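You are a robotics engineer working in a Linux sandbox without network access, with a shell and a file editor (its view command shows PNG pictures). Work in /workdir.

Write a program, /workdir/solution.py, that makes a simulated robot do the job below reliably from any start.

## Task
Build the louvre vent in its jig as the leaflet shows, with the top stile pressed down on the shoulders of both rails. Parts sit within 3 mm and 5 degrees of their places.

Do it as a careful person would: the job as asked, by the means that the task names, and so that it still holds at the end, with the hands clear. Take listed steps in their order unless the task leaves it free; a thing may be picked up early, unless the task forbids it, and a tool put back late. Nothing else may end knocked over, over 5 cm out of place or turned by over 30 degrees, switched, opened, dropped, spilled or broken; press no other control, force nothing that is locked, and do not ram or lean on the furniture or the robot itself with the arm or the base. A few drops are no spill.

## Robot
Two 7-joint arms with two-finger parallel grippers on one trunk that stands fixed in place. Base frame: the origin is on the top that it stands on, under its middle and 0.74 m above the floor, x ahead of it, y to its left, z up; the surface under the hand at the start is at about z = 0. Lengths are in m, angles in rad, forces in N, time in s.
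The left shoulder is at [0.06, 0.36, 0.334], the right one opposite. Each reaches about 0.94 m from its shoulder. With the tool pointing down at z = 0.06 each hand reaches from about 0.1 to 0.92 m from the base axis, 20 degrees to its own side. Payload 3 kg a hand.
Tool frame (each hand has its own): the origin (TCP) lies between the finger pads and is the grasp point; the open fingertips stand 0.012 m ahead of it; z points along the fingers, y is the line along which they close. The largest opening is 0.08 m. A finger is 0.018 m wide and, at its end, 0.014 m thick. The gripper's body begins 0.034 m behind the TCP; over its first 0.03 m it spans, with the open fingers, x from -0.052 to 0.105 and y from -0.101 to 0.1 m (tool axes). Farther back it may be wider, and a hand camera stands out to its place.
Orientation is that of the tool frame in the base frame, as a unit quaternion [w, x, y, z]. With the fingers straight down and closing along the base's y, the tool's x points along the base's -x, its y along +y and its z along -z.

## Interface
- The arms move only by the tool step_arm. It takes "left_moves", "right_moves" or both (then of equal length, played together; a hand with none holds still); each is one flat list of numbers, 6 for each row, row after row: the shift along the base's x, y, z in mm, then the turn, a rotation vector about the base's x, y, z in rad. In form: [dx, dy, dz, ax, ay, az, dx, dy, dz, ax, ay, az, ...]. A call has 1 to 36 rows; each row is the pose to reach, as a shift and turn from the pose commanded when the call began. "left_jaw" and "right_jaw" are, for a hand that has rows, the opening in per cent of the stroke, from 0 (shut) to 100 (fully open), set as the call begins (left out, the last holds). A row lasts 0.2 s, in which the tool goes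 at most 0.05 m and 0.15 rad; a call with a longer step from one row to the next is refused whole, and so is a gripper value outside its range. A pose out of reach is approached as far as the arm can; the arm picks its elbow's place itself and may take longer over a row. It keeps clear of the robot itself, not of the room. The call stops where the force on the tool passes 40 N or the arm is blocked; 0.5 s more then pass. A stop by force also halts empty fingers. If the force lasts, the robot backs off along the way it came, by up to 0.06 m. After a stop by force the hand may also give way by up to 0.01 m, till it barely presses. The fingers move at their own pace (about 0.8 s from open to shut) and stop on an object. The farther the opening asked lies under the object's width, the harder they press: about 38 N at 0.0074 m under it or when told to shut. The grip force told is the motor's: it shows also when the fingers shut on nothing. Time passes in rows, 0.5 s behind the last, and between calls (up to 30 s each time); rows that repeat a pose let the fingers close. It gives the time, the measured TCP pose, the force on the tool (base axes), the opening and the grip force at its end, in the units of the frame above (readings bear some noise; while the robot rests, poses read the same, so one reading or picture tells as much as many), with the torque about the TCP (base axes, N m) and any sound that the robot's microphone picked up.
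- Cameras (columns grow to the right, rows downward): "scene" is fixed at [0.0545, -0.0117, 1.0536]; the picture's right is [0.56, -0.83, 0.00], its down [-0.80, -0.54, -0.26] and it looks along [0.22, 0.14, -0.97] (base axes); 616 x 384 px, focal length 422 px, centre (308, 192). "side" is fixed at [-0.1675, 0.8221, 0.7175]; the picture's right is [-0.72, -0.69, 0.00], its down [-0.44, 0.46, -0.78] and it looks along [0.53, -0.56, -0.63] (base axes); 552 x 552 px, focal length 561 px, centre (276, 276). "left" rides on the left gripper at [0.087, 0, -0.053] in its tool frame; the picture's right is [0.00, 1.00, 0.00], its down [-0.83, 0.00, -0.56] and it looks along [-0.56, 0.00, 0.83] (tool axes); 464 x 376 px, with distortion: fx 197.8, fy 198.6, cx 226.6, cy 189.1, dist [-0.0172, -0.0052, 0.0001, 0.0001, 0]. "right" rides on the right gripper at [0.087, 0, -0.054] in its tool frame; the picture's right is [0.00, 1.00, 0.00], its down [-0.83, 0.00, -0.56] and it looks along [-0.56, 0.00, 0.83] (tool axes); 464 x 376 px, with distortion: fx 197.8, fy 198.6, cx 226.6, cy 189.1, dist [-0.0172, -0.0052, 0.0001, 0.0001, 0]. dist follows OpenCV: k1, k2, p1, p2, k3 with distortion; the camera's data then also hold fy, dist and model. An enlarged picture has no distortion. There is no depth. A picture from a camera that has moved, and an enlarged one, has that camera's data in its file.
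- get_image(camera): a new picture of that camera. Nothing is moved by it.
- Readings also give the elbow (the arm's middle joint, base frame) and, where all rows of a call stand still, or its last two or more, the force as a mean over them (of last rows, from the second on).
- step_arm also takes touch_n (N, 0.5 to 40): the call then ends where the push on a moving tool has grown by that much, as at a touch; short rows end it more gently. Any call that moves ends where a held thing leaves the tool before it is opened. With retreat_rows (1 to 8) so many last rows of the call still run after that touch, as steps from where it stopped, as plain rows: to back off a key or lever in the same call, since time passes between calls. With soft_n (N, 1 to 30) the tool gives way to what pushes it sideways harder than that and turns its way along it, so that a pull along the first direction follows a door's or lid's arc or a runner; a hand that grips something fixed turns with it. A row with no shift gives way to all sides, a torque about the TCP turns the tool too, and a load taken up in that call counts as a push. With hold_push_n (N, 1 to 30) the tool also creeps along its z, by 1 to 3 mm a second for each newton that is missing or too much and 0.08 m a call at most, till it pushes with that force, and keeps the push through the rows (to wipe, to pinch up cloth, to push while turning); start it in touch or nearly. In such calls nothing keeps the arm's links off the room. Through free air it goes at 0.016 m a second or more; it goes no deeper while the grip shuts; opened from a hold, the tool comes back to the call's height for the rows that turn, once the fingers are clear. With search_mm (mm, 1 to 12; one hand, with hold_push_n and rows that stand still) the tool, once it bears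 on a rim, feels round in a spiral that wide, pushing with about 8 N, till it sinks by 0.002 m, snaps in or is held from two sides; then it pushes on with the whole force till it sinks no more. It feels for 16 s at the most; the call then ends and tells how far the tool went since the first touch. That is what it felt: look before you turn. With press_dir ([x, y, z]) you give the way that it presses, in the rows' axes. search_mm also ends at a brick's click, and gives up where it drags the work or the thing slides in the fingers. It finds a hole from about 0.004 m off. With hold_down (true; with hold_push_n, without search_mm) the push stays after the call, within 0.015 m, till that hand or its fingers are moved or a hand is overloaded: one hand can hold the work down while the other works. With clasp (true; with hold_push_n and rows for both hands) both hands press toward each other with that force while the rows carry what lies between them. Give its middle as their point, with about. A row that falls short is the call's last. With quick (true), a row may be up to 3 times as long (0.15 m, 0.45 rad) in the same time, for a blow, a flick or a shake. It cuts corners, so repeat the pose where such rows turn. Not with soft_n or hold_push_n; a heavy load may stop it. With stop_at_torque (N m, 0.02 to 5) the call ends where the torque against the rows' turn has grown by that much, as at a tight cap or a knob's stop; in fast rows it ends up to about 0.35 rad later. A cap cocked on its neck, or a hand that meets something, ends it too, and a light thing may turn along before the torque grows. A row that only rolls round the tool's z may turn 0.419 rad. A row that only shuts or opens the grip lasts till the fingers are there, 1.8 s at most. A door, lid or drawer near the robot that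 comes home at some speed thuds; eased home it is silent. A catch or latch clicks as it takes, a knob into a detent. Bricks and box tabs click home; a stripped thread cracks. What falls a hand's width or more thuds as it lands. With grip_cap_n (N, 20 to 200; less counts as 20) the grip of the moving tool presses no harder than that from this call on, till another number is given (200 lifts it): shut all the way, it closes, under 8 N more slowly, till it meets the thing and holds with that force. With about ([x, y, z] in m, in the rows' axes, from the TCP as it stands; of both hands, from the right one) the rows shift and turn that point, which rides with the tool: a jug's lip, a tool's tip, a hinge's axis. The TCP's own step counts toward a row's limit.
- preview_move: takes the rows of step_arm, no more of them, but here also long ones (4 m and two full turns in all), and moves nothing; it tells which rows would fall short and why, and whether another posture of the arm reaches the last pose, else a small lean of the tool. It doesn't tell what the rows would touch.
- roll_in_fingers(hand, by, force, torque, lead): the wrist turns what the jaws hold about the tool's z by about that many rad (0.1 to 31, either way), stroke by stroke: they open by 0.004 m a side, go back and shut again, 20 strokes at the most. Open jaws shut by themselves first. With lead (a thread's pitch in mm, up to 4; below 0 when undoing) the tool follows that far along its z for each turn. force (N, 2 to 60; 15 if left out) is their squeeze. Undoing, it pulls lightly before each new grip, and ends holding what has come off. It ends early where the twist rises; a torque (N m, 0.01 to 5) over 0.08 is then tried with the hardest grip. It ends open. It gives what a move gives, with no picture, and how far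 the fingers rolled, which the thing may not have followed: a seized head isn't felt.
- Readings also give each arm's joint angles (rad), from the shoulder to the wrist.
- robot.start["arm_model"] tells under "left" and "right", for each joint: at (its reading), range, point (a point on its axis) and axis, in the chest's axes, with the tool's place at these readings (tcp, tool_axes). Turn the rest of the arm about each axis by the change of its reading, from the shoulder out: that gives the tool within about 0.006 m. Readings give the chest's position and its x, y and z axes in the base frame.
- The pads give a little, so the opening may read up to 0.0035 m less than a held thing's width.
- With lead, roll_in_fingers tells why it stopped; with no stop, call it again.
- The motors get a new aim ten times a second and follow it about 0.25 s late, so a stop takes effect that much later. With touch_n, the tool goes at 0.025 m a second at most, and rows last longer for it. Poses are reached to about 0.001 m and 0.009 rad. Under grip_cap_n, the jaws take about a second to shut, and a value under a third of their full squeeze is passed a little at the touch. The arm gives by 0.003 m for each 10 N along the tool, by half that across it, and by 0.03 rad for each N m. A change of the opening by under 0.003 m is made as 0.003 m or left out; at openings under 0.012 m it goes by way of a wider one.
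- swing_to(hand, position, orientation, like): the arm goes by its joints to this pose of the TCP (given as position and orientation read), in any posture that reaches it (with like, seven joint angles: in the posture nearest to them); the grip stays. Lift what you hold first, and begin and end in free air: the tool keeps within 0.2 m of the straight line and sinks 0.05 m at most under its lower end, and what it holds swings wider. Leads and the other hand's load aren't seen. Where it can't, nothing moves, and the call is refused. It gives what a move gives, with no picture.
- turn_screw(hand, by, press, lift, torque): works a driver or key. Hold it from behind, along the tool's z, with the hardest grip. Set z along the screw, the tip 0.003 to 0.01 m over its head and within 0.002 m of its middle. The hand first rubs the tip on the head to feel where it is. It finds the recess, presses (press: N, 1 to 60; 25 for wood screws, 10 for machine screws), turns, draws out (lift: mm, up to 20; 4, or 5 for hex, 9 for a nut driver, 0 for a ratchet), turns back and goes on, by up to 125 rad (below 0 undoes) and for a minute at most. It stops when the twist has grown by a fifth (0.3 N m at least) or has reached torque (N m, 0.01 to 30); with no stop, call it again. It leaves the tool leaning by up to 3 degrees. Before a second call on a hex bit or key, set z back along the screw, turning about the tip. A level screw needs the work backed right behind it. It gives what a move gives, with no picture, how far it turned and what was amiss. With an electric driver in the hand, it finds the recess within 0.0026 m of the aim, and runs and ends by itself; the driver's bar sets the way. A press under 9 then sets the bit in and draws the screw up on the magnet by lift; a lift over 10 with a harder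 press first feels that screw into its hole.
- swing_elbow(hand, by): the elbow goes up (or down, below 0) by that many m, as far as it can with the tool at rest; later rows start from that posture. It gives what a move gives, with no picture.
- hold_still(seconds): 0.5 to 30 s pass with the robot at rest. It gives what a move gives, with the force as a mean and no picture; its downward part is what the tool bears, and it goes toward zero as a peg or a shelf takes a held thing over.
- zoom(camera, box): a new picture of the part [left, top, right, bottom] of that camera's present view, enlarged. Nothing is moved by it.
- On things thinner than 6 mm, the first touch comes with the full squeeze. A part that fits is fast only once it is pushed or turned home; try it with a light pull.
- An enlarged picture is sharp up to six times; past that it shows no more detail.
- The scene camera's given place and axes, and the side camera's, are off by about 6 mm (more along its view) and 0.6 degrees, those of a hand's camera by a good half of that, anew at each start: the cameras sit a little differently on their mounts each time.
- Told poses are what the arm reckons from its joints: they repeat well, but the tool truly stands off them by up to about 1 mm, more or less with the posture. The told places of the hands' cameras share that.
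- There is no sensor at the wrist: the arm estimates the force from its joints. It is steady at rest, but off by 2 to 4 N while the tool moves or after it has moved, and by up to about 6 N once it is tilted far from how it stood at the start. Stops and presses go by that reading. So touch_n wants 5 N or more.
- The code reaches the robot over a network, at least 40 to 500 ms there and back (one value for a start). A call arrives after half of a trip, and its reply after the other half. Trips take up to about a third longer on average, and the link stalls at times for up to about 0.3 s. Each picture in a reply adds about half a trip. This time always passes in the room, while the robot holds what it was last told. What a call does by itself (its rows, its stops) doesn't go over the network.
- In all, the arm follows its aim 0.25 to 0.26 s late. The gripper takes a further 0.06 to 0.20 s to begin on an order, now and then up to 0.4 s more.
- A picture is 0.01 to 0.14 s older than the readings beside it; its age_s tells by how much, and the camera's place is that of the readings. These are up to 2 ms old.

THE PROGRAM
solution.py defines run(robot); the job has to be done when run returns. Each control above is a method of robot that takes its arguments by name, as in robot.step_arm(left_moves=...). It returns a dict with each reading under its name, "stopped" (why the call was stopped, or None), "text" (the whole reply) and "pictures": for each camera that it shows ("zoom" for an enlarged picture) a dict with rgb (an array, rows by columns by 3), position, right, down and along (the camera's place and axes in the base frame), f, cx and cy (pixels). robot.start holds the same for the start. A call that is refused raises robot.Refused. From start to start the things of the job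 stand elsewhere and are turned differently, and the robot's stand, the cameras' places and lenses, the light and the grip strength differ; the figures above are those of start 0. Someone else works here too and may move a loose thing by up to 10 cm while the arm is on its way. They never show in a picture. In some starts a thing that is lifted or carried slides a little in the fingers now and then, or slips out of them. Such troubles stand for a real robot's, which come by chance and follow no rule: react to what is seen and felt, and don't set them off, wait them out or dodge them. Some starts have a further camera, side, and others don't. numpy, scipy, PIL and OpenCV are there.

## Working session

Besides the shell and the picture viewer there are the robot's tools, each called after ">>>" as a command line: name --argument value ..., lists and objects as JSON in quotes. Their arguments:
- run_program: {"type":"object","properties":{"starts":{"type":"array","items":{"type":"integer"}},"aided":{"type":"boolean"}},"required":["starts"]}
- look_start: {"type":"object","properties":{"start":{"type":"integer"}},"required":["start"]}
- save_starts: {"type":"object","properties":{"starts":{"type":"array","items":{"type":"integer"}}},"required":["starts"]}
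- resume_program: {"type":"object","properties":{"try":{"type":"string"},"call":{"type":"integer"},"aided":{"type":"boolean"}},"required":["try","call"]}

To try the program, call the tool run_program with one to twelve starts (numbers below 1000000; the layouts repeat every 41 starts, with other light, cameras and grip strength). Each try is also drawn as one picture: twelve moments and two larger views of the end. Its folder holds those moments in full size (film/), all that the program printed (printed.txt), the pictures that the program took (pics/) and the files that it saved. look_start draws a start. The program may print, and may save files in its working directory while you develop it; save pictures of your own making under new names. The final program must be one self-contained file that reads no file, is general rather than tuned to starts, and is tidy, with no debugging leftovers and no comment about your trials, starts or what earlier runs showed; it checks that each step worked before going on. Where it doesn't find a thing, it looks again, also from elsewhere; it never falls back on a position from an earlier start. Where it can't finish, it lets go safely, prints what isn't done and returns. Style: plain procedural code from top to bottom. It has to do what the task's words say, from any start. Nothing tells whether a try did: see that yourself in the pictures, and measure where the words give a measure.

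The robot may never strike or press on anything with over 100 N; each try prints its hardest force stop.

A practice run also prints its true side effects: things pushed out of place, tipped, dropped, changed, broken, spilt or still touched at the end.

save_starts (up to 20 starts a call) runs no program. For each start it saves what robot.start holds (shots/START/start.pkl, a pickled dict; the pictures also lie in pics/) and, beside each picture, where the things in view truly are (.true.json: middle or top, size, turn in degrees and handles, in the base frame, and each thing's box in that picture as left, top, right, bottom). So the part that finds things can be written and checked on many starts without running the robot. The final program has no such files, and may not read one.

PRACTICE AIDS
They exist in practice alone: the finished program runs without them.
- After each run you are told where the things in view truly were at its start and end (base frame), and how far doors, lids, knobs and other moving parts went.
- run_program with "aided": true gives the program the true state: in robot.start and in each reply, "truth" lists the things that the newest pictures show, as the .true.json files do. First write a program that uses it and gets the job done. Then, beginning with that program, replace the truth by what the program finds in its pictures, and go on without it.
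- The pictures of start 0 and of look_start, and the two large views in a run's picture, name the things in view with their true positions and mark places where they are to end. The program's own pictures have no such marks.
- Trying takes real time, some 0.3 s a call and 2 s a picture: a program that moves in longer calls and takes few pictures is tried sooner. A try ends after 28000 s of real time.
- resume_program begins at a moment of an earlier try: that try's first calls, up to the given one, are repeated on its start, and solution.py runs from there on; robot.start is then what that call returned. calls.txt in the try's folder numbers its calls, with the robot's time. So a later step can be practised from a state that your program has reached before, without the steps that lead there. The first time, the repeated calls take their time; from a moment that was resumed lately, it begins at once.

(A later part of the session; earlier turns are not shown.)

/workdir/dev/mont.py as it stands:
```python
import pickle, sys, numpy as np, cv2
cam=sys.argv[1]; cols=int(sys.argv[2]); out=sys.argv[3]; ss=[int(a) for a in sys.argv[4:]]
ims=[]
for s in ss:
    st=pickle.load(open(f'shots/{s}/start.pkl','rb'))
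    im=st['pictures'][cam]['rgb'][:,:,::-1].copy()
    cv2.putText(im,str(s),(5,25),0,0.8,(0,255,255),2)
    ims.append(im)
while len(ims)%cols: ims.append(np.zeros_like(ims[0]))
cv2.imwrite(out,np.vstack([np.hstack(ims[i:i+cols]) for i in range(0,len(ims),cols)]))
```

View /workdir/view/m1.png

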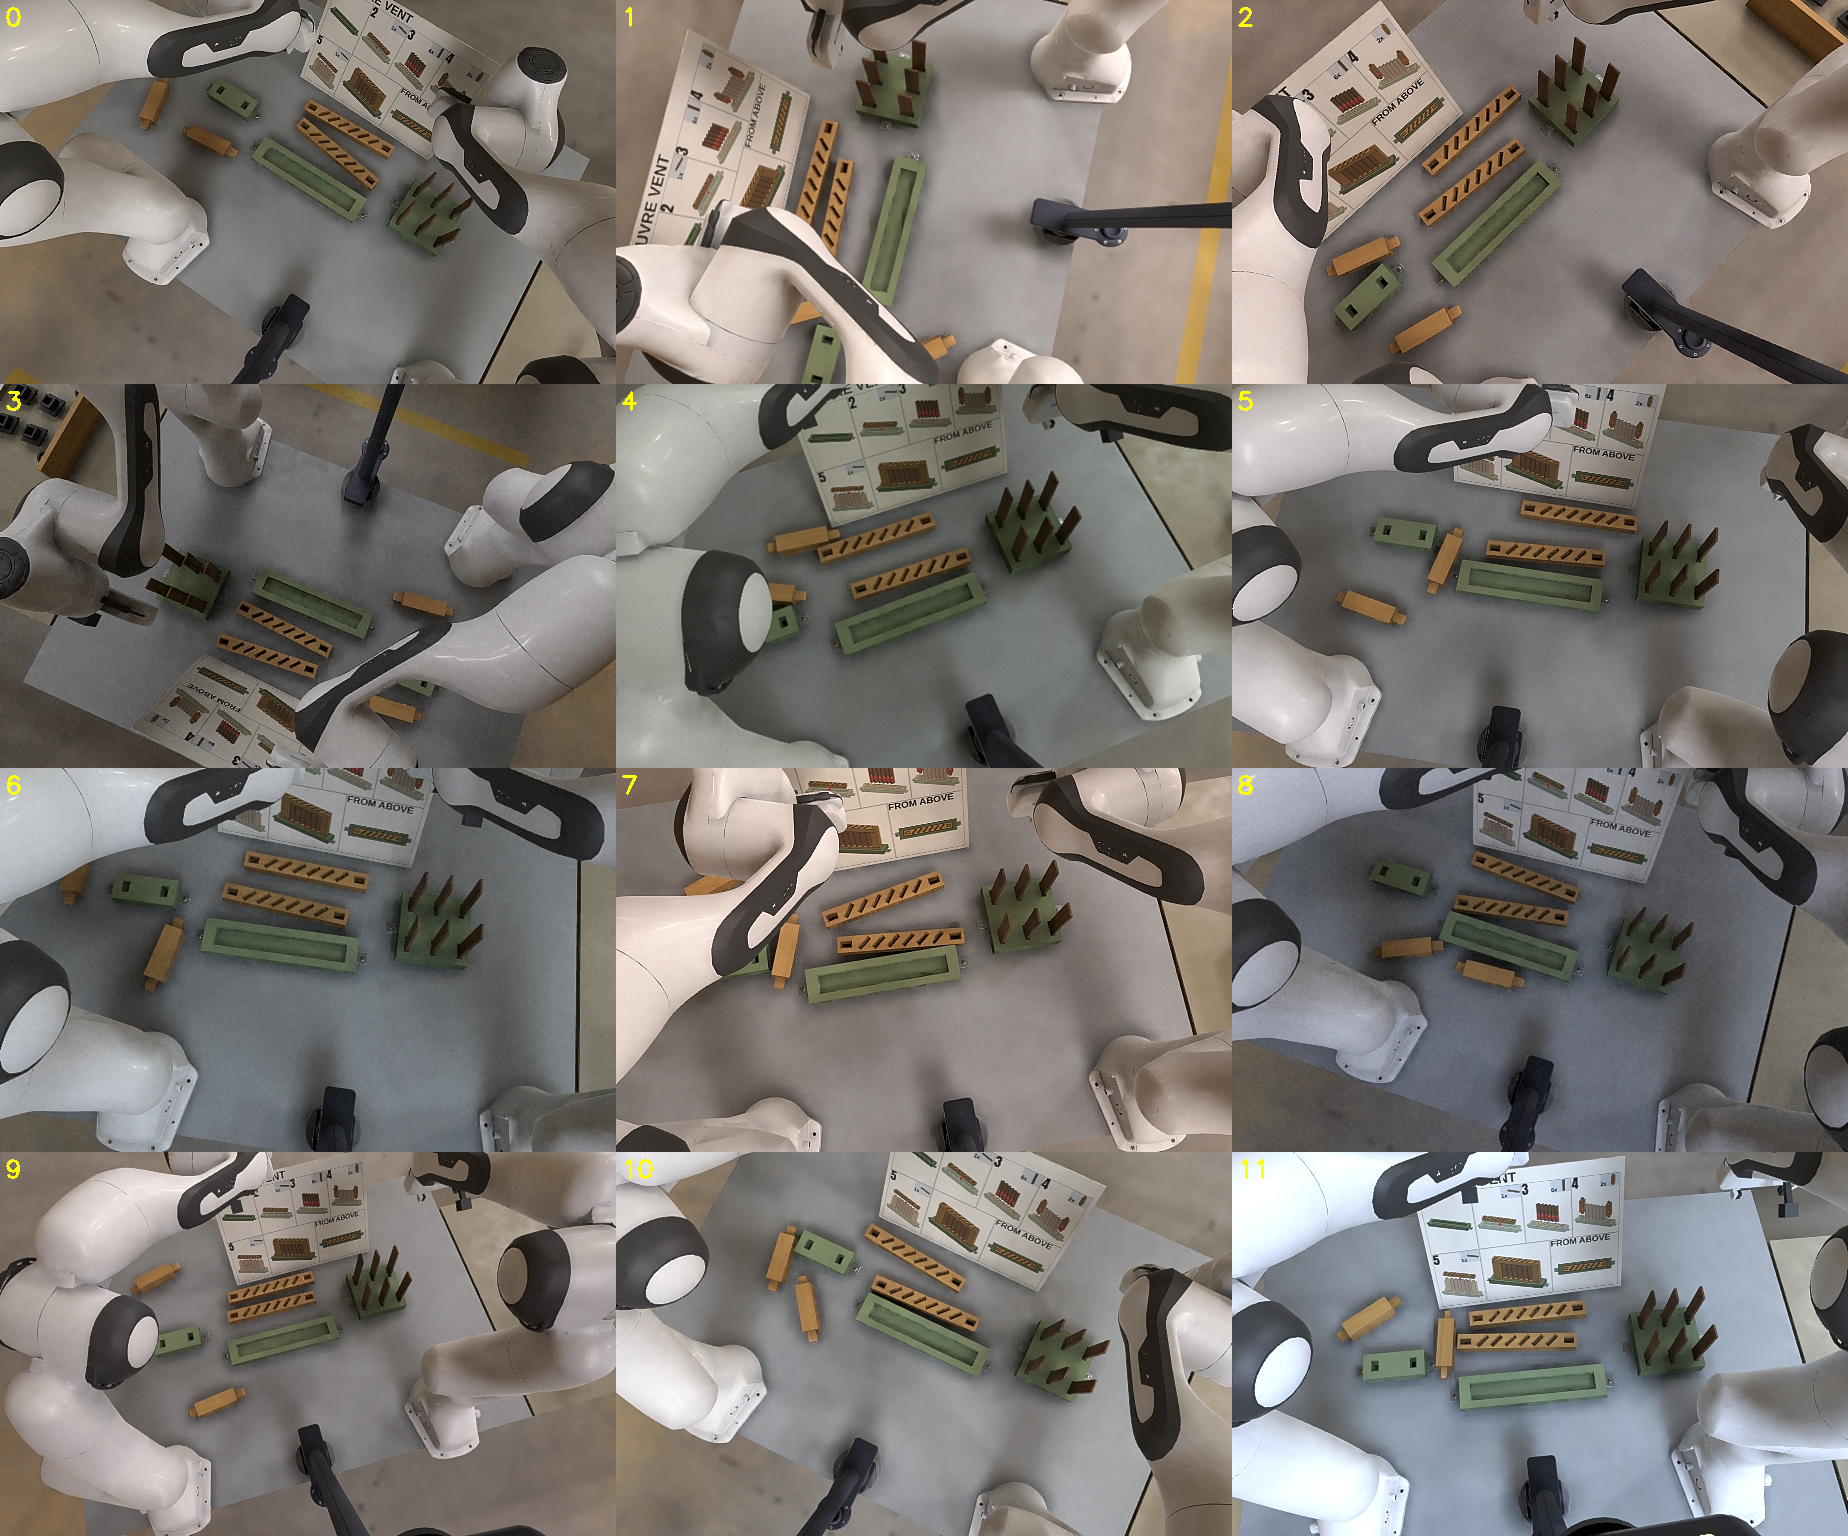

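>>> run_program --starts '[0]' --aided true

```text
start 0: the program ran to its end; ended at 3 s after 8 calls; force stops 0; side effects: none; picture: runs/003_start0/film.png
truly, at the start (base frame, m): slotted stile middle [0.434, 0.126, 0.012], turned -99.0 degrees; slotted stile middle [0.51, 0.138, 0.012], turned -88.0 degrees; vent rail middle [0.287, 0.608, 0.017], turned -73.0 degrees; vent rail middle [0.278, 0.421, 0.017], turned -173.0 degrees; louvre slat middle [0.368, -0.096, 0.085], turned 0.0 degrees; louvre slat middle [0.368, -0.148, 0.085], turned 0.0 degrees; louvre slat middle [0.368, -0.204, 0.085], turned 0.0 degrees; louvre slat middle [0.452, -0.1, 0.085], turned 0.0 degrees; louvre slat middle [0.452, -0.148, 0.085], turned 0.0 degrees; louvre slat middle [0.452, -0.2, 0.085], turned 0.0 degrees; leaflet middle [0.661, 0.119, 0.133], turned -93.0 degrees
truly, at the end (base frame, m): slotted stile middle [0.434, 0.126, 0.012], turned -99.0 degrees; slotted stile middle [0.51, 0.138, 0.012], turned -88.0 degrees; vent rail middle [0.287, 0.608, 0.017], turned -73.0 degrees; vent rail middle [0.278, 0.421, 0.017], turned -173.0 degrees; louvre slat middle [0.368, -0.096, 0.085], turned 0.0 degrees; louvre slat middle [0.368, -0.148, 0.085], turned 0.0 degrees; louvre slat middle [0.368, -0.204, 0.085], turned 0.0 degrees; louvre slat middle [0.452, -0.1, 0.085], turned 0.0 degrees; louvre slat middle [0.452, -0.148, 0.085], turned 0.0 degrees; louvre slat middle [0.452, -0.2, 0.085], turned 0.0 degrees; leaflet middle [0.661, 0.119, 0.133], turned -93.0 degrees
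0, 'tilt': 0, 'foot_top_z': [0.0, 0.265]}]
2.51 times; it has an f, cx and cy of its own {'position': array([-0.1675,  0.8221,  0.7175]), 'right': array([-0.7243, -0.6895,  0.    ]), 'down': array([-0.4355,  0.4575, -0.7753]), 'along': array([ 0.5345, -0.5615, -0.6316]), 'f': 1407.5, 'cx': 416.5, 'cy': 504.3, 'age_s': 0.032, 'rgb': (552, 552, 3)}
2.33 times; it has an f, cx and cy of its own {'position': array([ 0.0545, -0.0117,  1.0536]), 'right': array([ 0.5554, -0.8316,  0.    ]), 'down': array([-0.803 , -0.5362, -0.2601]), 'along': array([ 0.2163,  0.1445, -0.9656]), 'f': 983.1, 'cx': 93.9, 'cy': 446.8, 'age_s': 0.021, 'rgb': (384, 616, 3)}
1.65 times; it has an f, cx and cy of its own {'position': array([ 0.433 , -0.1125,  0.3056]), 'right': array([ 1.7e-03,  1.0e+00, -1.0e-04]), 'down': array([ 0.8262, -0.0014,  0.5633]), 'along': array([ 0.5633, -0.0011, -0.8262]), 'f': 326.6, 'cx': 27.3, 'cy': 75.5, 'age_s': 0.043, 'rgb': (380, 464, 3)}
1.88 times; it has an f, cx and cy of its own {'position': array([0.3729, 0.3323, 0.3772]), 'right': array([6.e-04, 1.e+00, 1.e-04]), 'down': array([ 8.269e-01, -5.000e-04,  5.623e-01]), 'along': array([ 5.623e-01, -2.000e-04, -8.269e-01]), 'f': 372.0, 'cx': 453.8, 'cy': 72.7, 'age_s': 0.044, 'rgb': (380, 464, 3)}
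3.45 times; it has an f, cx and cy of its own {'position': array([-0.1675,  0.8221,  0.7175]), 'right': array([-0.7243, -0.6895,  0.    ]), 'down': array([-0.4355,  0.4575, -0.7753]), 'along': array([ 0.5345, -0.5615, -0.6316]), 'f': 1935.3, 'cx': 262.2, 'cy': 296.7, 'age_s': 0.035, 'rgb': (552, 552, 3)}
2.76 times; it has an f, cx and cy of its own {'position': array([-0.1675,  0.8221,  0.7175]), 'right': array([-0.7243, -0.6895,  0.    ]), 'down': array([-0.4355,  0.4575, -0.7753]), 'along': array([ 0.5345, -0.5615, -0.6316]), 'f': 1548.3, 'cx': 513.4, 'cy': -66.2, 'age_s': 0.042, 'rgb': (552, 552, 3)}
2.56 times; it has an f, cx and cy of its own {'position': array([ 0.0545, -0.0117,  1.0536]), 'right': array([ 0.5554, -0.8316,  0.    ]), 'down': array([-0.803 , -0.5362, -0.2601]), 'along': array([ 0.2163,  0.1445, -0.9656]), 'f': 1081.4, 'cx': 277.3, 'cy': 261.1, 'age_s': 0.034, 'rgb': (384, 616, 3)}
3.84 times; it has an f, cx and cy of its own {'position': array([ 0.0545, -0.0117,  1.0536]), 'right': array([ 0.5554, -0.8316,  0.    ]), 'down': array([-0.803 , -0.5362, -0.2601]), 'along': array([ 0.2163,  0.1445, -0.9656]), 'f': 1622.1, 'cx': -179.7, 'cy': 122.9, 'age_s': 0.032, 'rgb': (384, 616, 3)}
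```

```bash
cd /workdir; ls -R runs | head -70; cat runs/003_start0/printed.txt | head -c 3500; cat runs/003_start0/calls.txt
```

```text
runs:
003_start0

runs/003_start0:
calls.txt
film
film.png
pics
printed.txt
solution.py

runs/003_start0/film:
00_0s.png
01_0s.png
02_0s.png
03_0s.png
04_0s.png
05_0s.png
06_3s.png
07_3s.png
08_3s.png
09_3s.png
10_3s.png
11_3s.png

runs/003_start0/pics:
000_left.json
000_left.png
000_right.json
000_right.png
000_scene.json
000_scene.png
000_side.json
000_side.png
001_zoom.json
001_zoom.png
002_zoom.json
002_zoom.png
003_zoom.json
003_zoom.png
004_zoom.json
004_zoom.png
005_zoom.json
005_zoom.png
006_zoom.json
006_zoom.png
007_zoom.json
007_zoom.png
008_zoom.json
008_zoom.png
dict_keys(['stopped', 'text', 'clock', 'left_position', 'left_orientation', 'left_force', 'left_wrist_torque', 'left_finger_gap', 'left_grasp_force', 'left_joint angles', 'left_elbow', 'right_position', 'right_orientation', 'right_force', 'right_wrist_torque', 'right_finger_gap', 'right_grasp_force', 'right_joint angles', 'right_elbow', 'chest position', 'chest axes', 'truth', 'pictures', 'arm_model'])
[{'name': 'slotted stile', 'centre': [0.434, 0.126, 0.012], 'size': [0.26, 0.034, 0.024], 'yaw': -99.0, 'tilt': 0, 'foot_top_z': [0.0, 0.024]}, {'name': 'slotted stile', 'centre': [0.51, 0.138, 0.012], 'size': [0.26, 0.034, 0.024], 'yaw': -88.0, 'tilt': 0, 'foot_top_z': [0.0, 0.024]}, {'name': 'vent rail', 'centre': [0.287, 0.608, 0.017], 'size': [0.036, 0.034, 0.158], 'yaw': -73.0, 'tilt': 90, 'foot_top_z': [0.0, 0.034]}, {'name': 'vent rail', 'centre': [0.278, 0.421, 0.017], 'size': [0.036, 0.034, 0.158], 'yaw': -173.0, 'tilt': 90, 'foot_top_z': [0.0, 0.034]}, {'name': 'louvre slat', 'centre': [0.368, -0.096, 0.085], 'size': [0.028, 0.006, 0.158], 'yaw': 0.0, 'tilt':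 1, 'foot_top_z': [0.006, 0.164]}, {'name': 'louvre slat', 'centre': [0.368, -0.148, 0.085], 'size': [0.028, 0.006, 0.158], 'yaw': 0.0, 'tilt': 1, 'foot_top_z': [0.006, 0.164]}, {'name': 'louvre slat', 'centre': [0.368, -0.204, 0.085], 'size': [0.028, 0.006, 0.158], 'yaw': 0.0, 'tilt': 1, 'foot_top_z': [0.006, 0.164]}, {'name': 'louvre slat', 'centre': [0.452, -0.1, 0.085], 'size': [0.028, 0.006, 0.158], 'yaw': 0.0, 'tilt': 1, 'foot_top_z': [0.006, 0.164]}, {'name': 'louvre slat', 'centre': [0.452, -0.148, 0.085], 'size': [0.028, 0.006, 0.158], 'yaw': 0.0, 'tilt': 1, 'foot_top_z': [0.006, 0.164]}, {'name': 'louvre slat', 'centre': [0.452, -0.2, 0.085], 'size': [0.028, 0.006, 0.158], 'yaw': 0.0, 'tilt': 1, 'foot_top_z': [0.006, 0.164]}, {'name': 'leaflet', 'centre': [0.661, 0.119, 0.133], 'size': [0.42, 0.193, 0.265], 'yaw': -93.0, 'tilt': 0, 'foot_top_z': [0.0, 0.265]}]
2.51 times; it has an f, cx and cy of its own {'position': array([-0.1675,  0.8221,  0.7175]), 'right': array([-0.7243, -0.6895,  0.    ]), 'down': array([-0.4355,  0.4575, -0.7753]), 'along': array([ 0.5345, -0.5615, -0.6316]), 'f': 1407.5, 'cx': 416.5, 'cy': 504.3, 'age_s': 0.032, 'rgb': (552, 552, 3)}
2.33 times; it has an f, cx and cy of its own {'position': array([ 0.0545, -0.0117,  1.0536]), 'right': array([ 0.5554, -0.8316,  0.    ]), 'down': array([-0.803 , -0.5362, -0.2601]), 'along': array([ 0.2163,  0.1445, -0.9656]), 'f': 983.1, 'cx': 93.9, 'cy': 446.8, 'age_s': 0.021, 'rgb': (384, 616, 3)}
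1.65 times; it has an f, cx and cy of its own {'position': array([ 0.433 , -0.1125,  0.3056]), 'right': array([ 1.7e-03,  1.0e+00, -1.0e-04]), 'down': array([ 0.8262, -0.0014,  0.5633]), 'along': array([ 0.5633, -0.0011, -0.8262]), 'f': 326.6, 'cx': 27.3, 'cy': 75.5, 'age_s': 0.043, 'rgb': (380, 464, 3)}
1.88 times; it has an f, cx and cy of its own {'position': array([0.3729, 0.3323, 0.3772]), 'right': array([6.e-04, 1.e+00, 1.e-04]), 'down': array([ 8.269e-01, -5.000e-04,  5.623e-01]), 'along': array([ 5.623e-01, -2.000e-04, -8.269e-01]), 'f': 372.0, 'cx': 453.8, 'cy': 72.7, 'age_s': 0.044, 'rgb': (380, 464, 3)}
3.45 times; it has an f, cx and cy of its own {'position': array([-0.1675,  0.8221,  0.7175]), 'right': array([-0.7243, -0.6895,  0.    ]), 'down': array([-0.4355,  0.4575, -0.7753]), 'along': array([ 0.5345, -0.5615, -0.6316]), 'f': 1935.3, 'cx': 262.2, 'cy': 296.7, 'age_s': 0.035, 'rgb': (552, 552, 1 0.2 s zoom
2 0.5 s zoom
3 0.8 s zoom
4 1.1 s zoom
5 1.5 s zoom
6 1.8 s zoom
7 2.1 s zoom
8 2.4 s zoom
```

View /workdir/runs/003_start0/film.png

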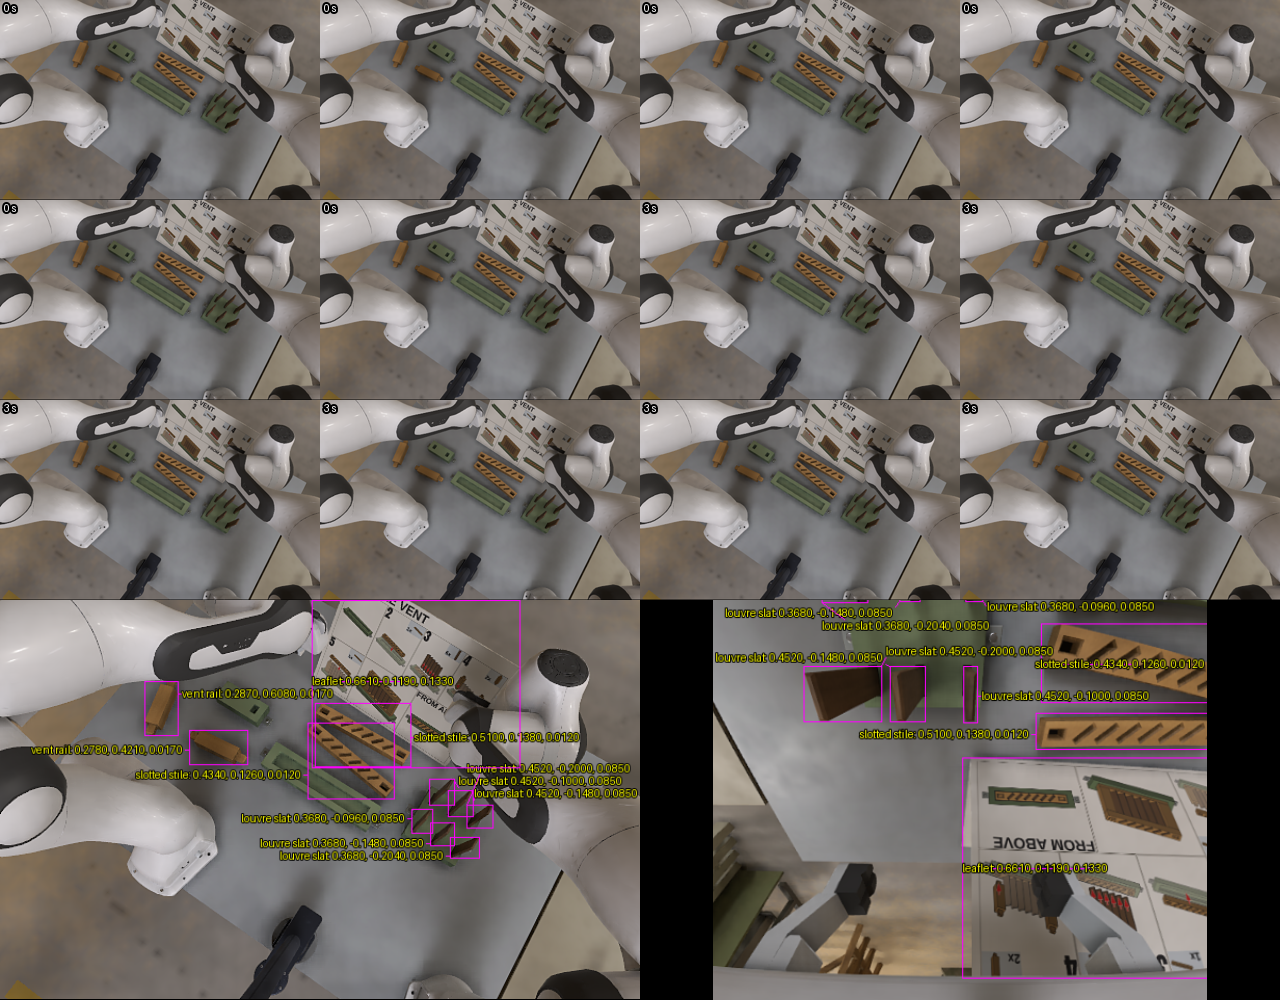

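```bash
cd /workdir; python3 - <<'E'
import cv2, numpy as np
d='runs/003_start0/pics/'
a=[cv2.imread(d+f'00{i}_zoom.png') for i in range(1,9)]
r1=np.hstack([a[0],a[4],a[5]])
def pad(x,h,w): 
    o=np.zeros((h,w,3),np.uint8); o[:x.shape[0],:x.shape[1]]=x; return o
r2=np.hstack([pad(a[6],384,616),pad(a[7],384,576) if 0 else a[7][:, :576],pad(a[2][::-1,::-1],384,464)])
cv2.imwrite('view/z0.png',np.vstack([r1,r2]))
E
```

```text
(no output)
```

View /workdir/view/z0.png

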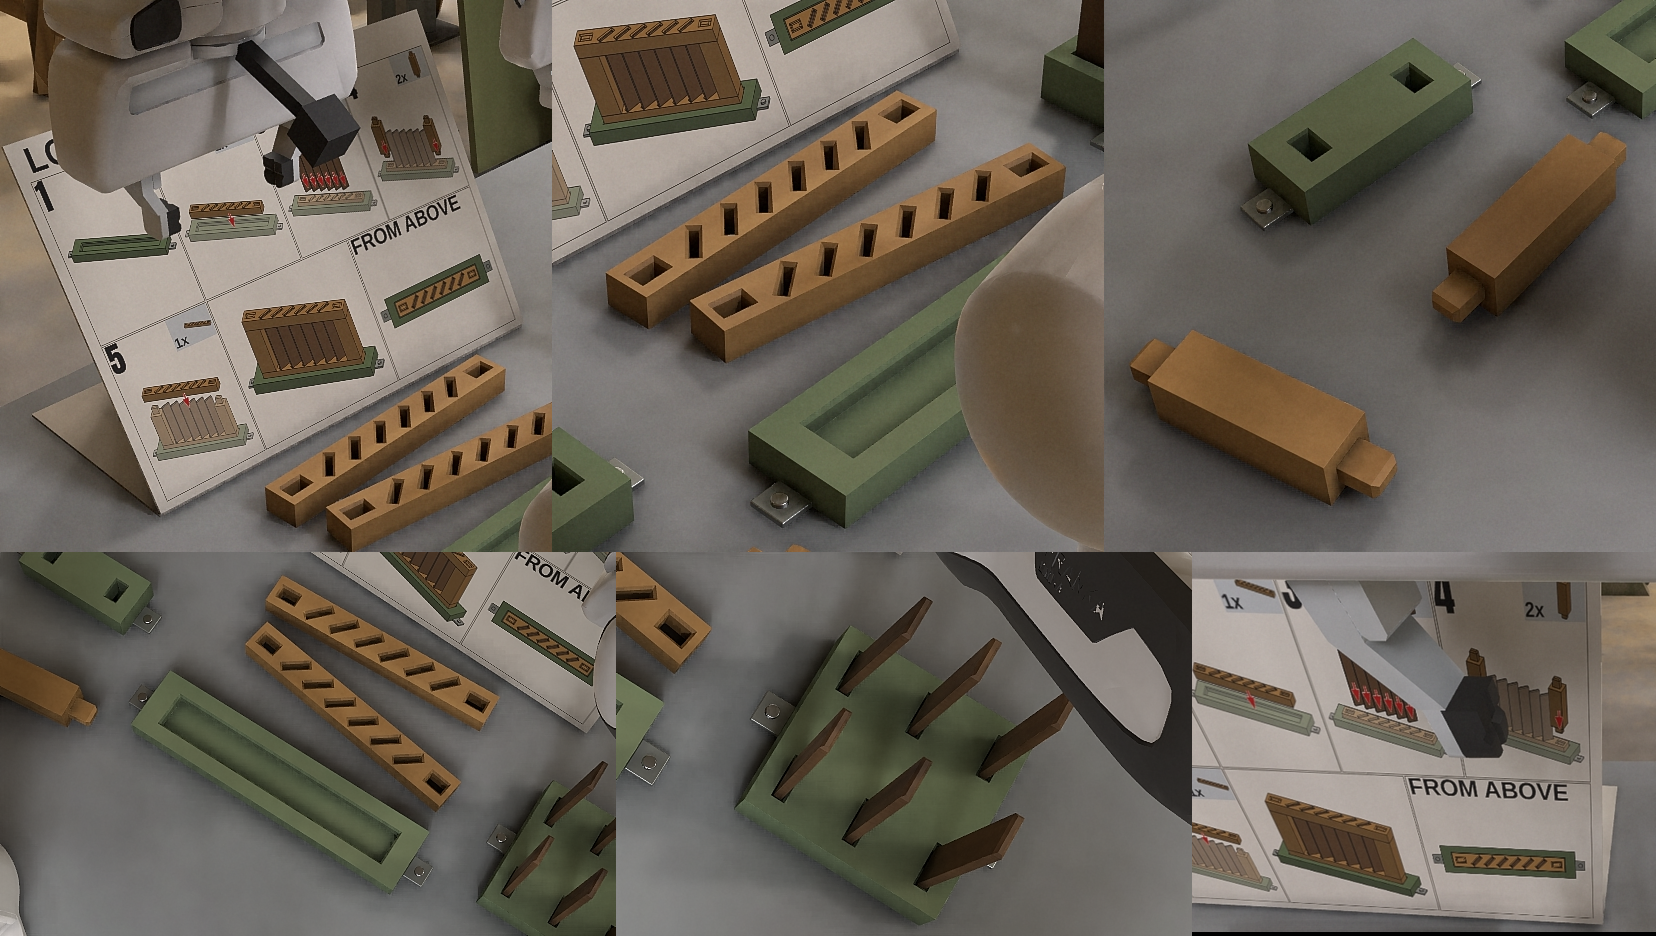

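```bash
cd /workdir; cat > solution.py <<'E'
import numpy as np, cv2, time
from scipy.spatial.transform import Rotation as Rot
S={}
def pose(h):
    r=S['r']; q=r[h+'_orientation']
    return np.array(r[h+'_position']), Rot.from_quat([q[1],q[2],q[3],q[0]]).as_matrix()
def down(yaw,tilt=0):
    return Rot.from_euler('z',yaw,degrees=True).as_matrix()@Rot.from_euler('y',tilt,degrees=True).as_matrix()@np.diag([-1.,1,-1])
def move(robot,h,p,R,**kw):
    p0,R0=pose(h); d=np.array(p)-p0; rv=Rot.from_matrix(R@R0.T).as_rotvec()
    n=int(max(1,np.ceil(np.linalg.norm(d)/0.04),np.ceil(np.linalg.norm(rv)/0.13)))
    rows=[]
    for i in range(1,n+1): rows+=list(d*1000*i/n)+list(rv*i/n)
    t=time.time()
    r=robot.step_arm(**{h+'_moves':[float(x) for x in rows]},**kw); S['r']=r
    p1,R1=pose(h)
    print(h,'err',np.round((p1-p)*1000,2),np.round(Rot.from_matrix(R1@R.T).as_rotvec(),4),r['stopped'],r['clock'],list(r['pictures']),r[h+'_force'],round(time.time()-t,2))
    return r
def shot(robot,h,pt,z):
    p,R=pose(h)
    c=R.T@(np.array(pt)-p)-np.array([0.087,0,-0.0535])
    x=c[1]; y=c@[-0.827,0,-0.562]; w=c@[-0.562,0,0.827]
    u=226.6+197.8*x/w; v=189.1+198.6*y/w
    t=time.time()
    r=robot.zoom(camera=h,box=[u-232/z,v-188/z,u+232/z,v+188/z])
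    print(r['text'],round(time.time()-t,2), list(r.keys()))
def run(robot):
    S['r']=robot.start
    r=move(robot,'left',[0.40,0.33,0.25],down(0)); print(r['text'])
    move(robot,'right',[0.45,-0.3,0.32],down(0))
    # camera looking straight down: tool tilted 34 deg
    for name,pt in [('stile',[0.421,0.045,0.024]),('stile',[0.434,0.126,0.024]),('jig',[0.34,0.0,0.02]),('jig',[0.34,0.2,0.02]),('stand',[0.40,0.38,0.03]),('rail',[0.345,0.429,0.034])]:
        R=down(0,34.2)
        cam=np.array(pt)+[0,0,0.19]
        move(robot,'left',cam-R@[0.087,0,-0.0535],R)
        robot.get_image(camera='left')
        shot(robot,'left',pt,3)
        shot(robot,'left',pt,6)
E
```

```text
(no output)
```

>>> run_program --starts '[0]' --aided true

```text
start 0: the program ran to its end; ended at 20 s after 26 calls; force stops 0; side effects: none; picture: runs/004_start0/film.png
truly, at the start (base frame, m): slotted stile middle [0.434, 0.126, 0.012], turned -99.0 degrees; slotted stile middle [0.51, 0.138, 0.012], turned -88.0 degrees; vent rail middle [0.287, 0.608, 0.017], turned -73.0 degrees; vent rail middle [0.278, 0.421, 0.017], turned -173.0 degrees; louvre slat middle [0.368, -0.096, 0.085], turned 0.0 degrees; louvre slat middle [0.368, -0.148, 0.085], turned 0.0 degrees; louvre slat middle [0.368, -0.204, 0.085], turned 0.0 degrees; louvre slat middle [0.452, -0.1, 0.085], turned 0.0 degrees; louvre slat middle [0.452, -0.148, 0.085], turned 0.0 degrees; louvre slat middle [0.452, -0.2, 0.085], turned 0.0 degrees; leaflet middle [0.661, 0.119, 0.133], turned -93.0 degrees
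truly, at the end (base frame, m): slotted stile middle [0.434, 0.126, 0.012], turned -99.0 degrees; slotted stile middle [0.51, 0.138, 0.012], turned -88.0 degrees; vent rail middle [0.287, 0.608, 0.017], turned -73.0 degrees; vent rail middle [0.278, 0.421, 0.017], turned -173.0 degrees; louvre slat middle [0.368, -0.096, 0.085], turned 0.0 degrees; louvre slat middle [0.368, -0.148, 0.085], turned 0.0 degrees; louvre slat middle [0.368, -0.204, 0.085], turned 0.0 degrees; louvre slat middle [0.452, -0.1, 0.085], turned 0.0 degrees; louvre slat middle [0.452, -0.148, 0.085], turned 0.0 degrees; louvre slat middle [0.452, -0.2, 0.085], turned 0.0 degrees; leaflet middle [0.661, 0.119, 0.133], turned -93.0 degrees
[0.1401, -0.317, 0.648]
left joints allow a turn about the tool's z of: [4.538, -2.793]
chest position: [0.0002, -0.0002, 0.3341]
chest axes: [[1.0, 0.0, 0.0], [0.0, 1.0, 0.0], [0.0, 0.0, 1.0]]
right err [-0.8 -0.1  0.1] [ 0.004 -0.002  0.   ] None 3.1 [] [-0.1, -0.7, 0.5] 1.92
left err [-0.78 -0.2  -0.85] [ 0.0013 -0.004  -0.0025] None 5.5 [] [1.0, 2.6, 0.3] 2.47
2.99 times; it has an f, cx and cy of its own 0.75 ['stopped', 'text', '2.99 times; it has an f, cx and cy of its own', 'truth', 'pictures']
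5.99 times; it has an f, cx and cy of its own 0.77 ['stopped', 'text', '5.99 times; it has an f, cx and cy of its own', 'truth', 'pictures']
left err [0.82 0.5  0.35] [-0.0032  0.0061  0.0031] None 7.7 [] [0.6, 1.9, 0.7] 1.51
2.99 times; it has an f, cx and cy of its own 0.73 ['stopped', 'text', '2.99 times; it has an f, cx and cy of its own', 'truth', 'pictures']
5.99 times; it has an f, cx and cy of its own 0.68 ['stopped', 'text', '5.99 times; it has an f, cx and cy of its own', 'truth', 'pictures']
left err [-1.28 -0.1   0.05] [ 0.0013 -0.0065 -0.0025] None 10.2 [] [0.6, -0.4, -2.0] 1.92
2.99 times; it has an f, cx and cy of its own 0.69 ['stopped', 'text', '2.99 times; it has an f, cx and cy of its own', 'truth', 'pictures']
5.99 times; it has an f, cx and cy of its own 0.83 ['stopped', 'text', '5.99 times; it has an f, cx and cy of its own', 'truth', 'pictures']
left err [1.12 0.5  0.15] [ 0.     -0.0021  0.    ] None 13.1 [] [0.4, 1.0, -0.3] 2.12
2.99 times; it has an f, cx and cy of its own 0.75 ['stopped', 'text', '2.99 times; it has an f, cx and cy of its own', 'truth', 'pictures']
6.00 times; it has an f, cx and cy of its own 0.69 ['stopped', 'text', '6.00 times; it has an f, cx and cy of its own', 'truth', 'pictures']
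left err [ 0.62 -1.4  -0.05] [0.0044 0.0042 0.0007] None 16.5 [] [-1.9, -1.3, 1.4] 2.78
2.99 times; it has an f, cx and cy of its own 0.82 ['stopped', 'text', '2.99 times; it has an f, cx and cy of its own', 'truth', 'pictures']
5.99 times; it has an f, cx and cy of its own 0.71 ['stopped', 'text', '5.99 times; it has an f, cx and cy of its own', 'truth', 'pictures']
left err [-0.78  0.5   0.05] [-0.0057 -0.004   0.0018] None 18.5 [] [1.2, 0.6, -1.0] 1.25
2.99 times; it has an f, cx and cy of its own 0.76 ['stopped', 'text', '2.99 times; it has an f, cx and cy of its own', 'truth', 'pictures']
5.99 times; it has an f, cx and cy of its own 0.74 ['stopped', 'text', '5.99 times; it has an f, cx and cy of its own', 'truth', 'pictures']
```

```bash
cd /workdir; head -22 runs/004_start0/printed.txt; ls runs/004_start0/pics | grep png | tr '\n' ' '; cat > dev/grid.py <<'E'
import sys, cv2, numpy as np
out=sys.argv[1]; cols=int(sys.argv[2]); fs=sys.argv[3:]
ims=[cv2.imread(f) for f in fs]
h=max(i.shape[0] for i in ims); w=max(i.shape[1] for i in ims)
o=np.zeros((h*((len(ims)+cols-1)//cols),w*cols,3),np.uint8)
for k,(i,f) in enumerate(zip(ims,fs)):
    i=i.copy(); cv2.putText(i,f.split('/')[-1][:-4],(3,14),0,0.45,(0,255,255),1)
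    o[k//cols*h:k//cols*h+i.shape[0],k%cols*w:k%cols*w+i.shape[1]]=i
cv2.imwrite(out,o)
E
python3 dev/grid.py view/g.png 3 $(ls runs/004_start0/pics/*.png | grep -v 000_ | head -9)
python3 dev/grid.py view/g2.png 3 $(ls runs/004_start0/pics/*.png | grep -v 000_ | tail -9)
```

```text
left err [ 0.  -0.3 -0.2] [0.    0.    0.002] None 1.2 [] [-0.6, -1.4, 0.9] 1.4
clock: 1.2
left_position: [0.4, 0.3297, 0.2498]
left_orientation: [0.0, -0.001, 1.0, 0.0]
left_force: [-0.6, -1.4, 0.9]
left_wrist_torque: [0.16, -0.13, -0.07]
left_finger_gap: 0.0799
left_grasp_force: 0.1
left_joint angles: [0.058, -0.534, 0.033, 2.826, 0.023, 0.85, 0.073]
left_elbow: [-0.0301, 0.3628, 0.6481]
right_position: [0.5203, -0.1115, 0.2512]
right_orientation: [0.0, 0.0, 1.0, 0.0]
right_force: [0.0, -0.1, 0.0]
right_wrist_torque: [0.03, 0.01, -0.02]
right_finger_gap: 0.0799
right_grasp_force: 0.0
right_joint angles: [0.41, 0.026, 0.086, 2.258, -0.003, 0.857, 0.497]
right_elbow: [0.1401, -0.317, 0.648]
left joints allow a turn about the tool's z of: [4.538, -2.793]
chest position: [0.0002, -0.0002, 0.3341]
chest axes: [[1.0, 0.0, 0.0], [0.0, 1.0, 0.0], [0.0, 0.0, 1.0]]
right err [-0.8 -0.1  0.1] [ 0.004 -0.002  0.   ] None 3.1 [] [-0.1, -0.7, 0.5] 1.92
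000_left.png 000_right.png 000_scene.png 000_side.png 005_left.png 006_zoom.png 007_zoom.png 009_left.png 010_zoom.png 011_zoom.png 013_left.png 014_zoom.png 016_zoom.png 018_left.png 019_zoom.png 020_zoom.png 023_left.png 024_zoom.png 025_zoom.png 027_left.png 028_zoom.png 029_zoom.png 
```

View /workdir/view/g.png

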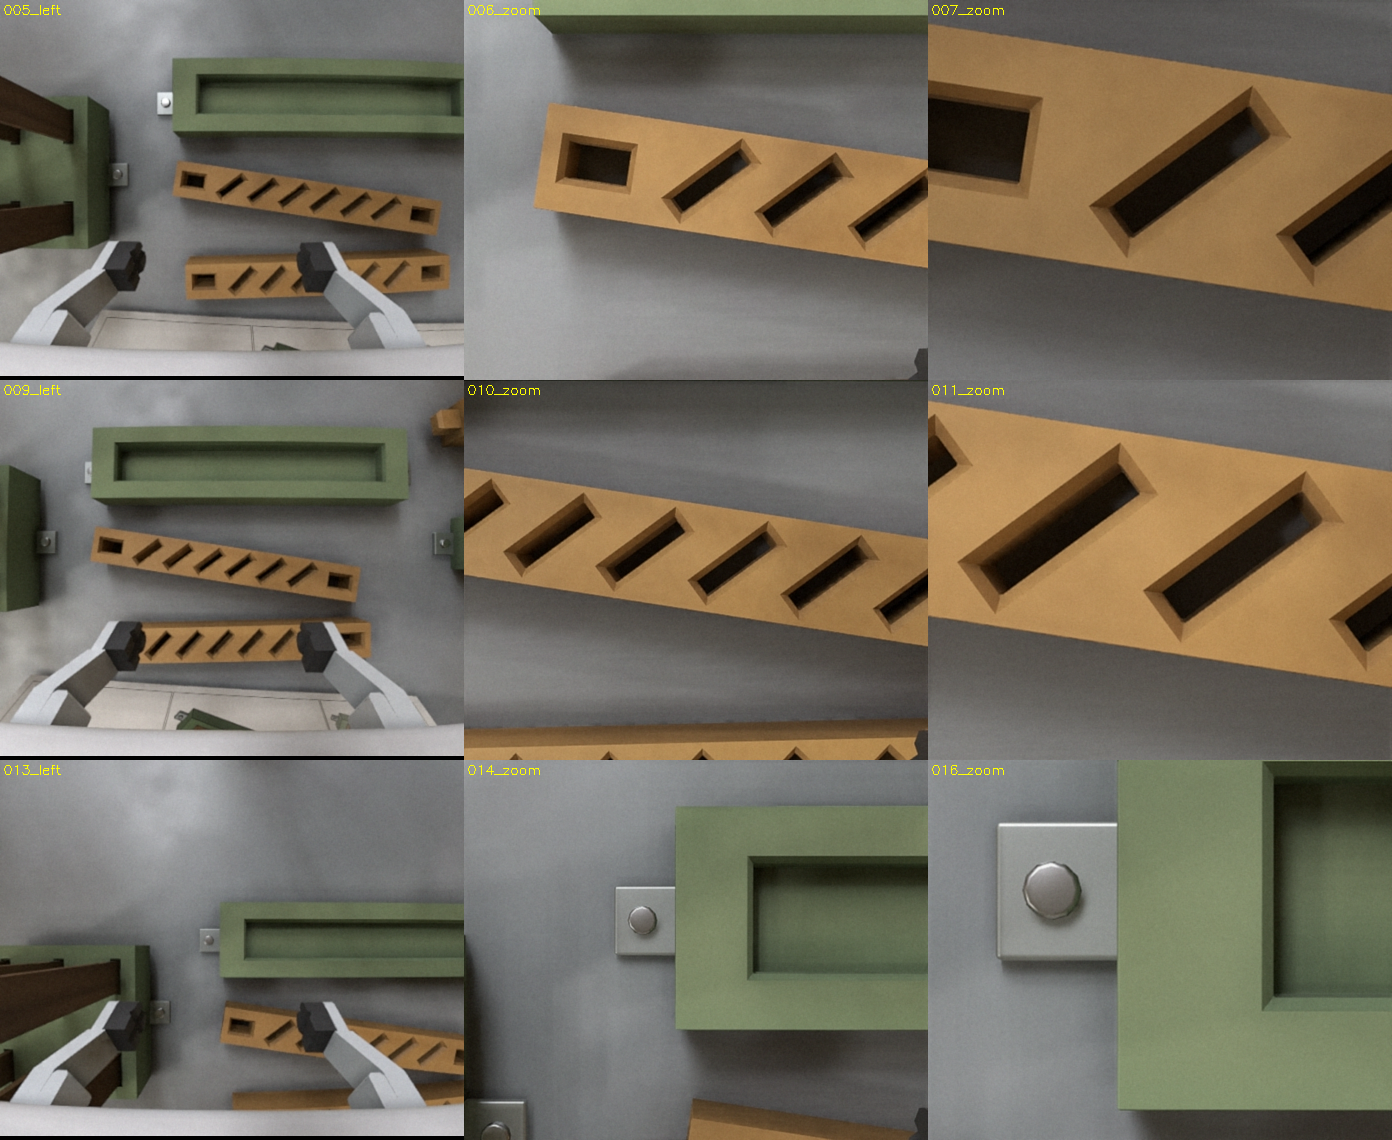

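View /workdir/view/g2.png

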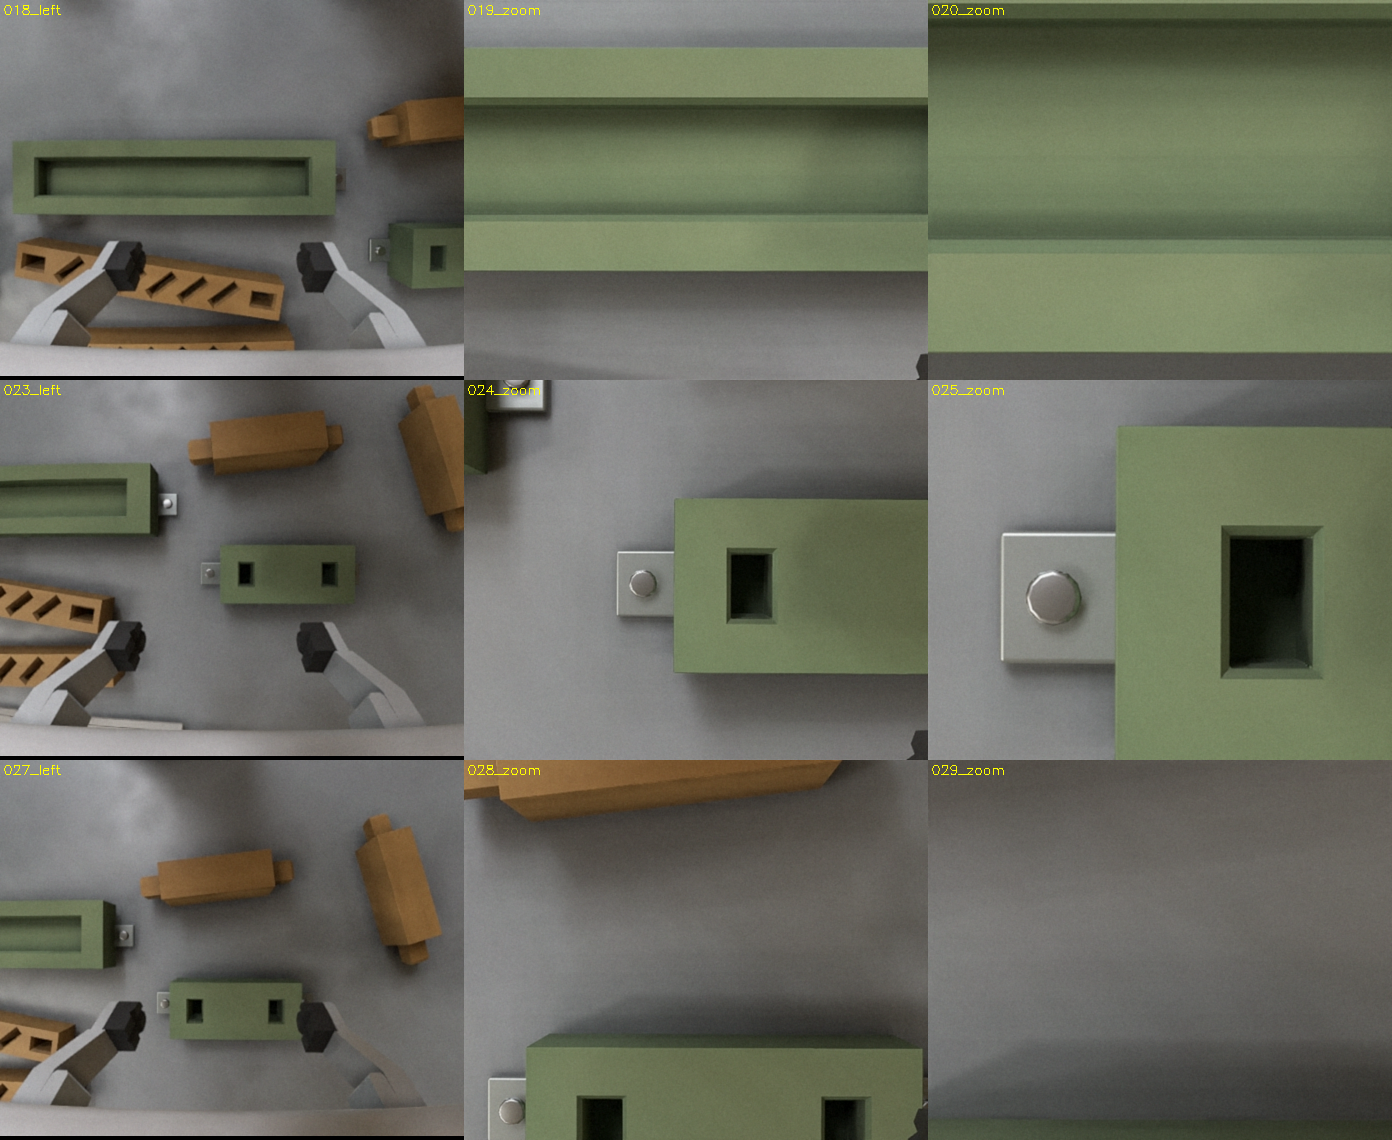

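```bash
cd /workdir; python3 - <<'E'
s=open('solution.py').read()
s=s[:s.index('def run(robot)')]
s+='''
def view(robot,h,pt,yaw,tilt,dist,zs,**kw):
    R=down(yaw,tilt)
    cam=np.array(pt)-R@np.array([-0.562,0,0.827])*dist
    move(robot,h,cam-R@[0.087,0,-0.0535],R,**kw)
    for z in zs: shot(robot,h,pt,z)
def run(robot):
    S['r']=robot.start
    view(robot,'left',[0.278,0.421,0.02],0,34.2,0.2,[1,2.4])
    shot(robot,'left',[0.286,0.355,0.02],6)
    view(robot,'left',[0.286,0.355,0.02],7,34.2,0.16,[6])
    view(robot,'left',[0.286,0.355,0.02],7,-10,0.22,[6,2])
    view(robot,'left',[0.286,0.355,0.02],-60,0,0.2,[6,2])
    view(robot,'right',[0.41,-0.15,0.164],0,34.2,0.2,[1,2.5])
    shot(robot,'right',[0.368,-0.148,0.164],6)
    view(robot,'right',[0.368,-0.148,0.164],0,-10,0.2,[1,6])
    view(robot,'right',[0.368,-0.148,0.164],90,-10,0.2,[1,6])
    shot(robot,'right',[0.368,-0.148,0.03],6)
    shot(robot,'right',[0.41,-0.148,0.03],2)
    # fingers
    move(robot,'left',[0.35,0.45,0.25],down(0))
    p,R=pose('left')
    shot(robot,'left',p+R@[0,0.05,-0.005],4)
    shot(robot,'left',p+R@[0,-0.05,-0.005],4)
    move(robot,'left',[0.35,0.45,0.25],down(0),left_jaw=0)
    robot.hold_still(seconds=1)
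    shot(robot,'left',p+R@[0,0.0,-0.005],4)
    for i in range(4): move(robot,'left',[0.35,0.45,0.25],down(0))
    for i in range(6): move(robot,'left',[0.35+0.0004*i,0.45,0.25],down(0))
    for i in range(6): move(robot,'left',[0.35,0.45+0.0004*i,0.25],down(0))
    print('commanded small steps')
    for ax in (0,1,2):
      for sg in (1,-1):
        for i in range(5):
            row=[0.]*6; row[ax]=0.3*sg
            r=robot.step_arm(left_moves=row); print(ax,r['left_position'],r['left_orientation'],r['left_force'])
    c=robot.start['pictures']['side']
    for h in ('left','right'):
        p=np.array(r[h+'_position'])-c['position']
        u=c['cx']+c['f']*(p@c['right'])/(p@c['along']); v=c['cy']+c['f']*(p@c['down'])/(p@c['along'])
        print(u,v)
        try: robot.zoom(camera='side',box=[u-90,v-130,u+90,v+50])
        except Exception as e: print(e)
'''
open('solution.py','w').write(s)
E
python3 dev/mont.py scene 4 view/m1.png 12 13 14 15 16 17 18 19 20 21 22 23 24 25 26 27 28 29 30 31 32 33 34 35 36 37 38 39; python3 -c "
import cv2
a=cv2.imread('/workdir/view/m1.png'); cv2.imwrite('/workdir/view/m1.png',cv2.resize(a,None,fx=0.65,fy=0.65,interpolation=cv2.INTER_AREA))"
```

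```text
(no output)
```

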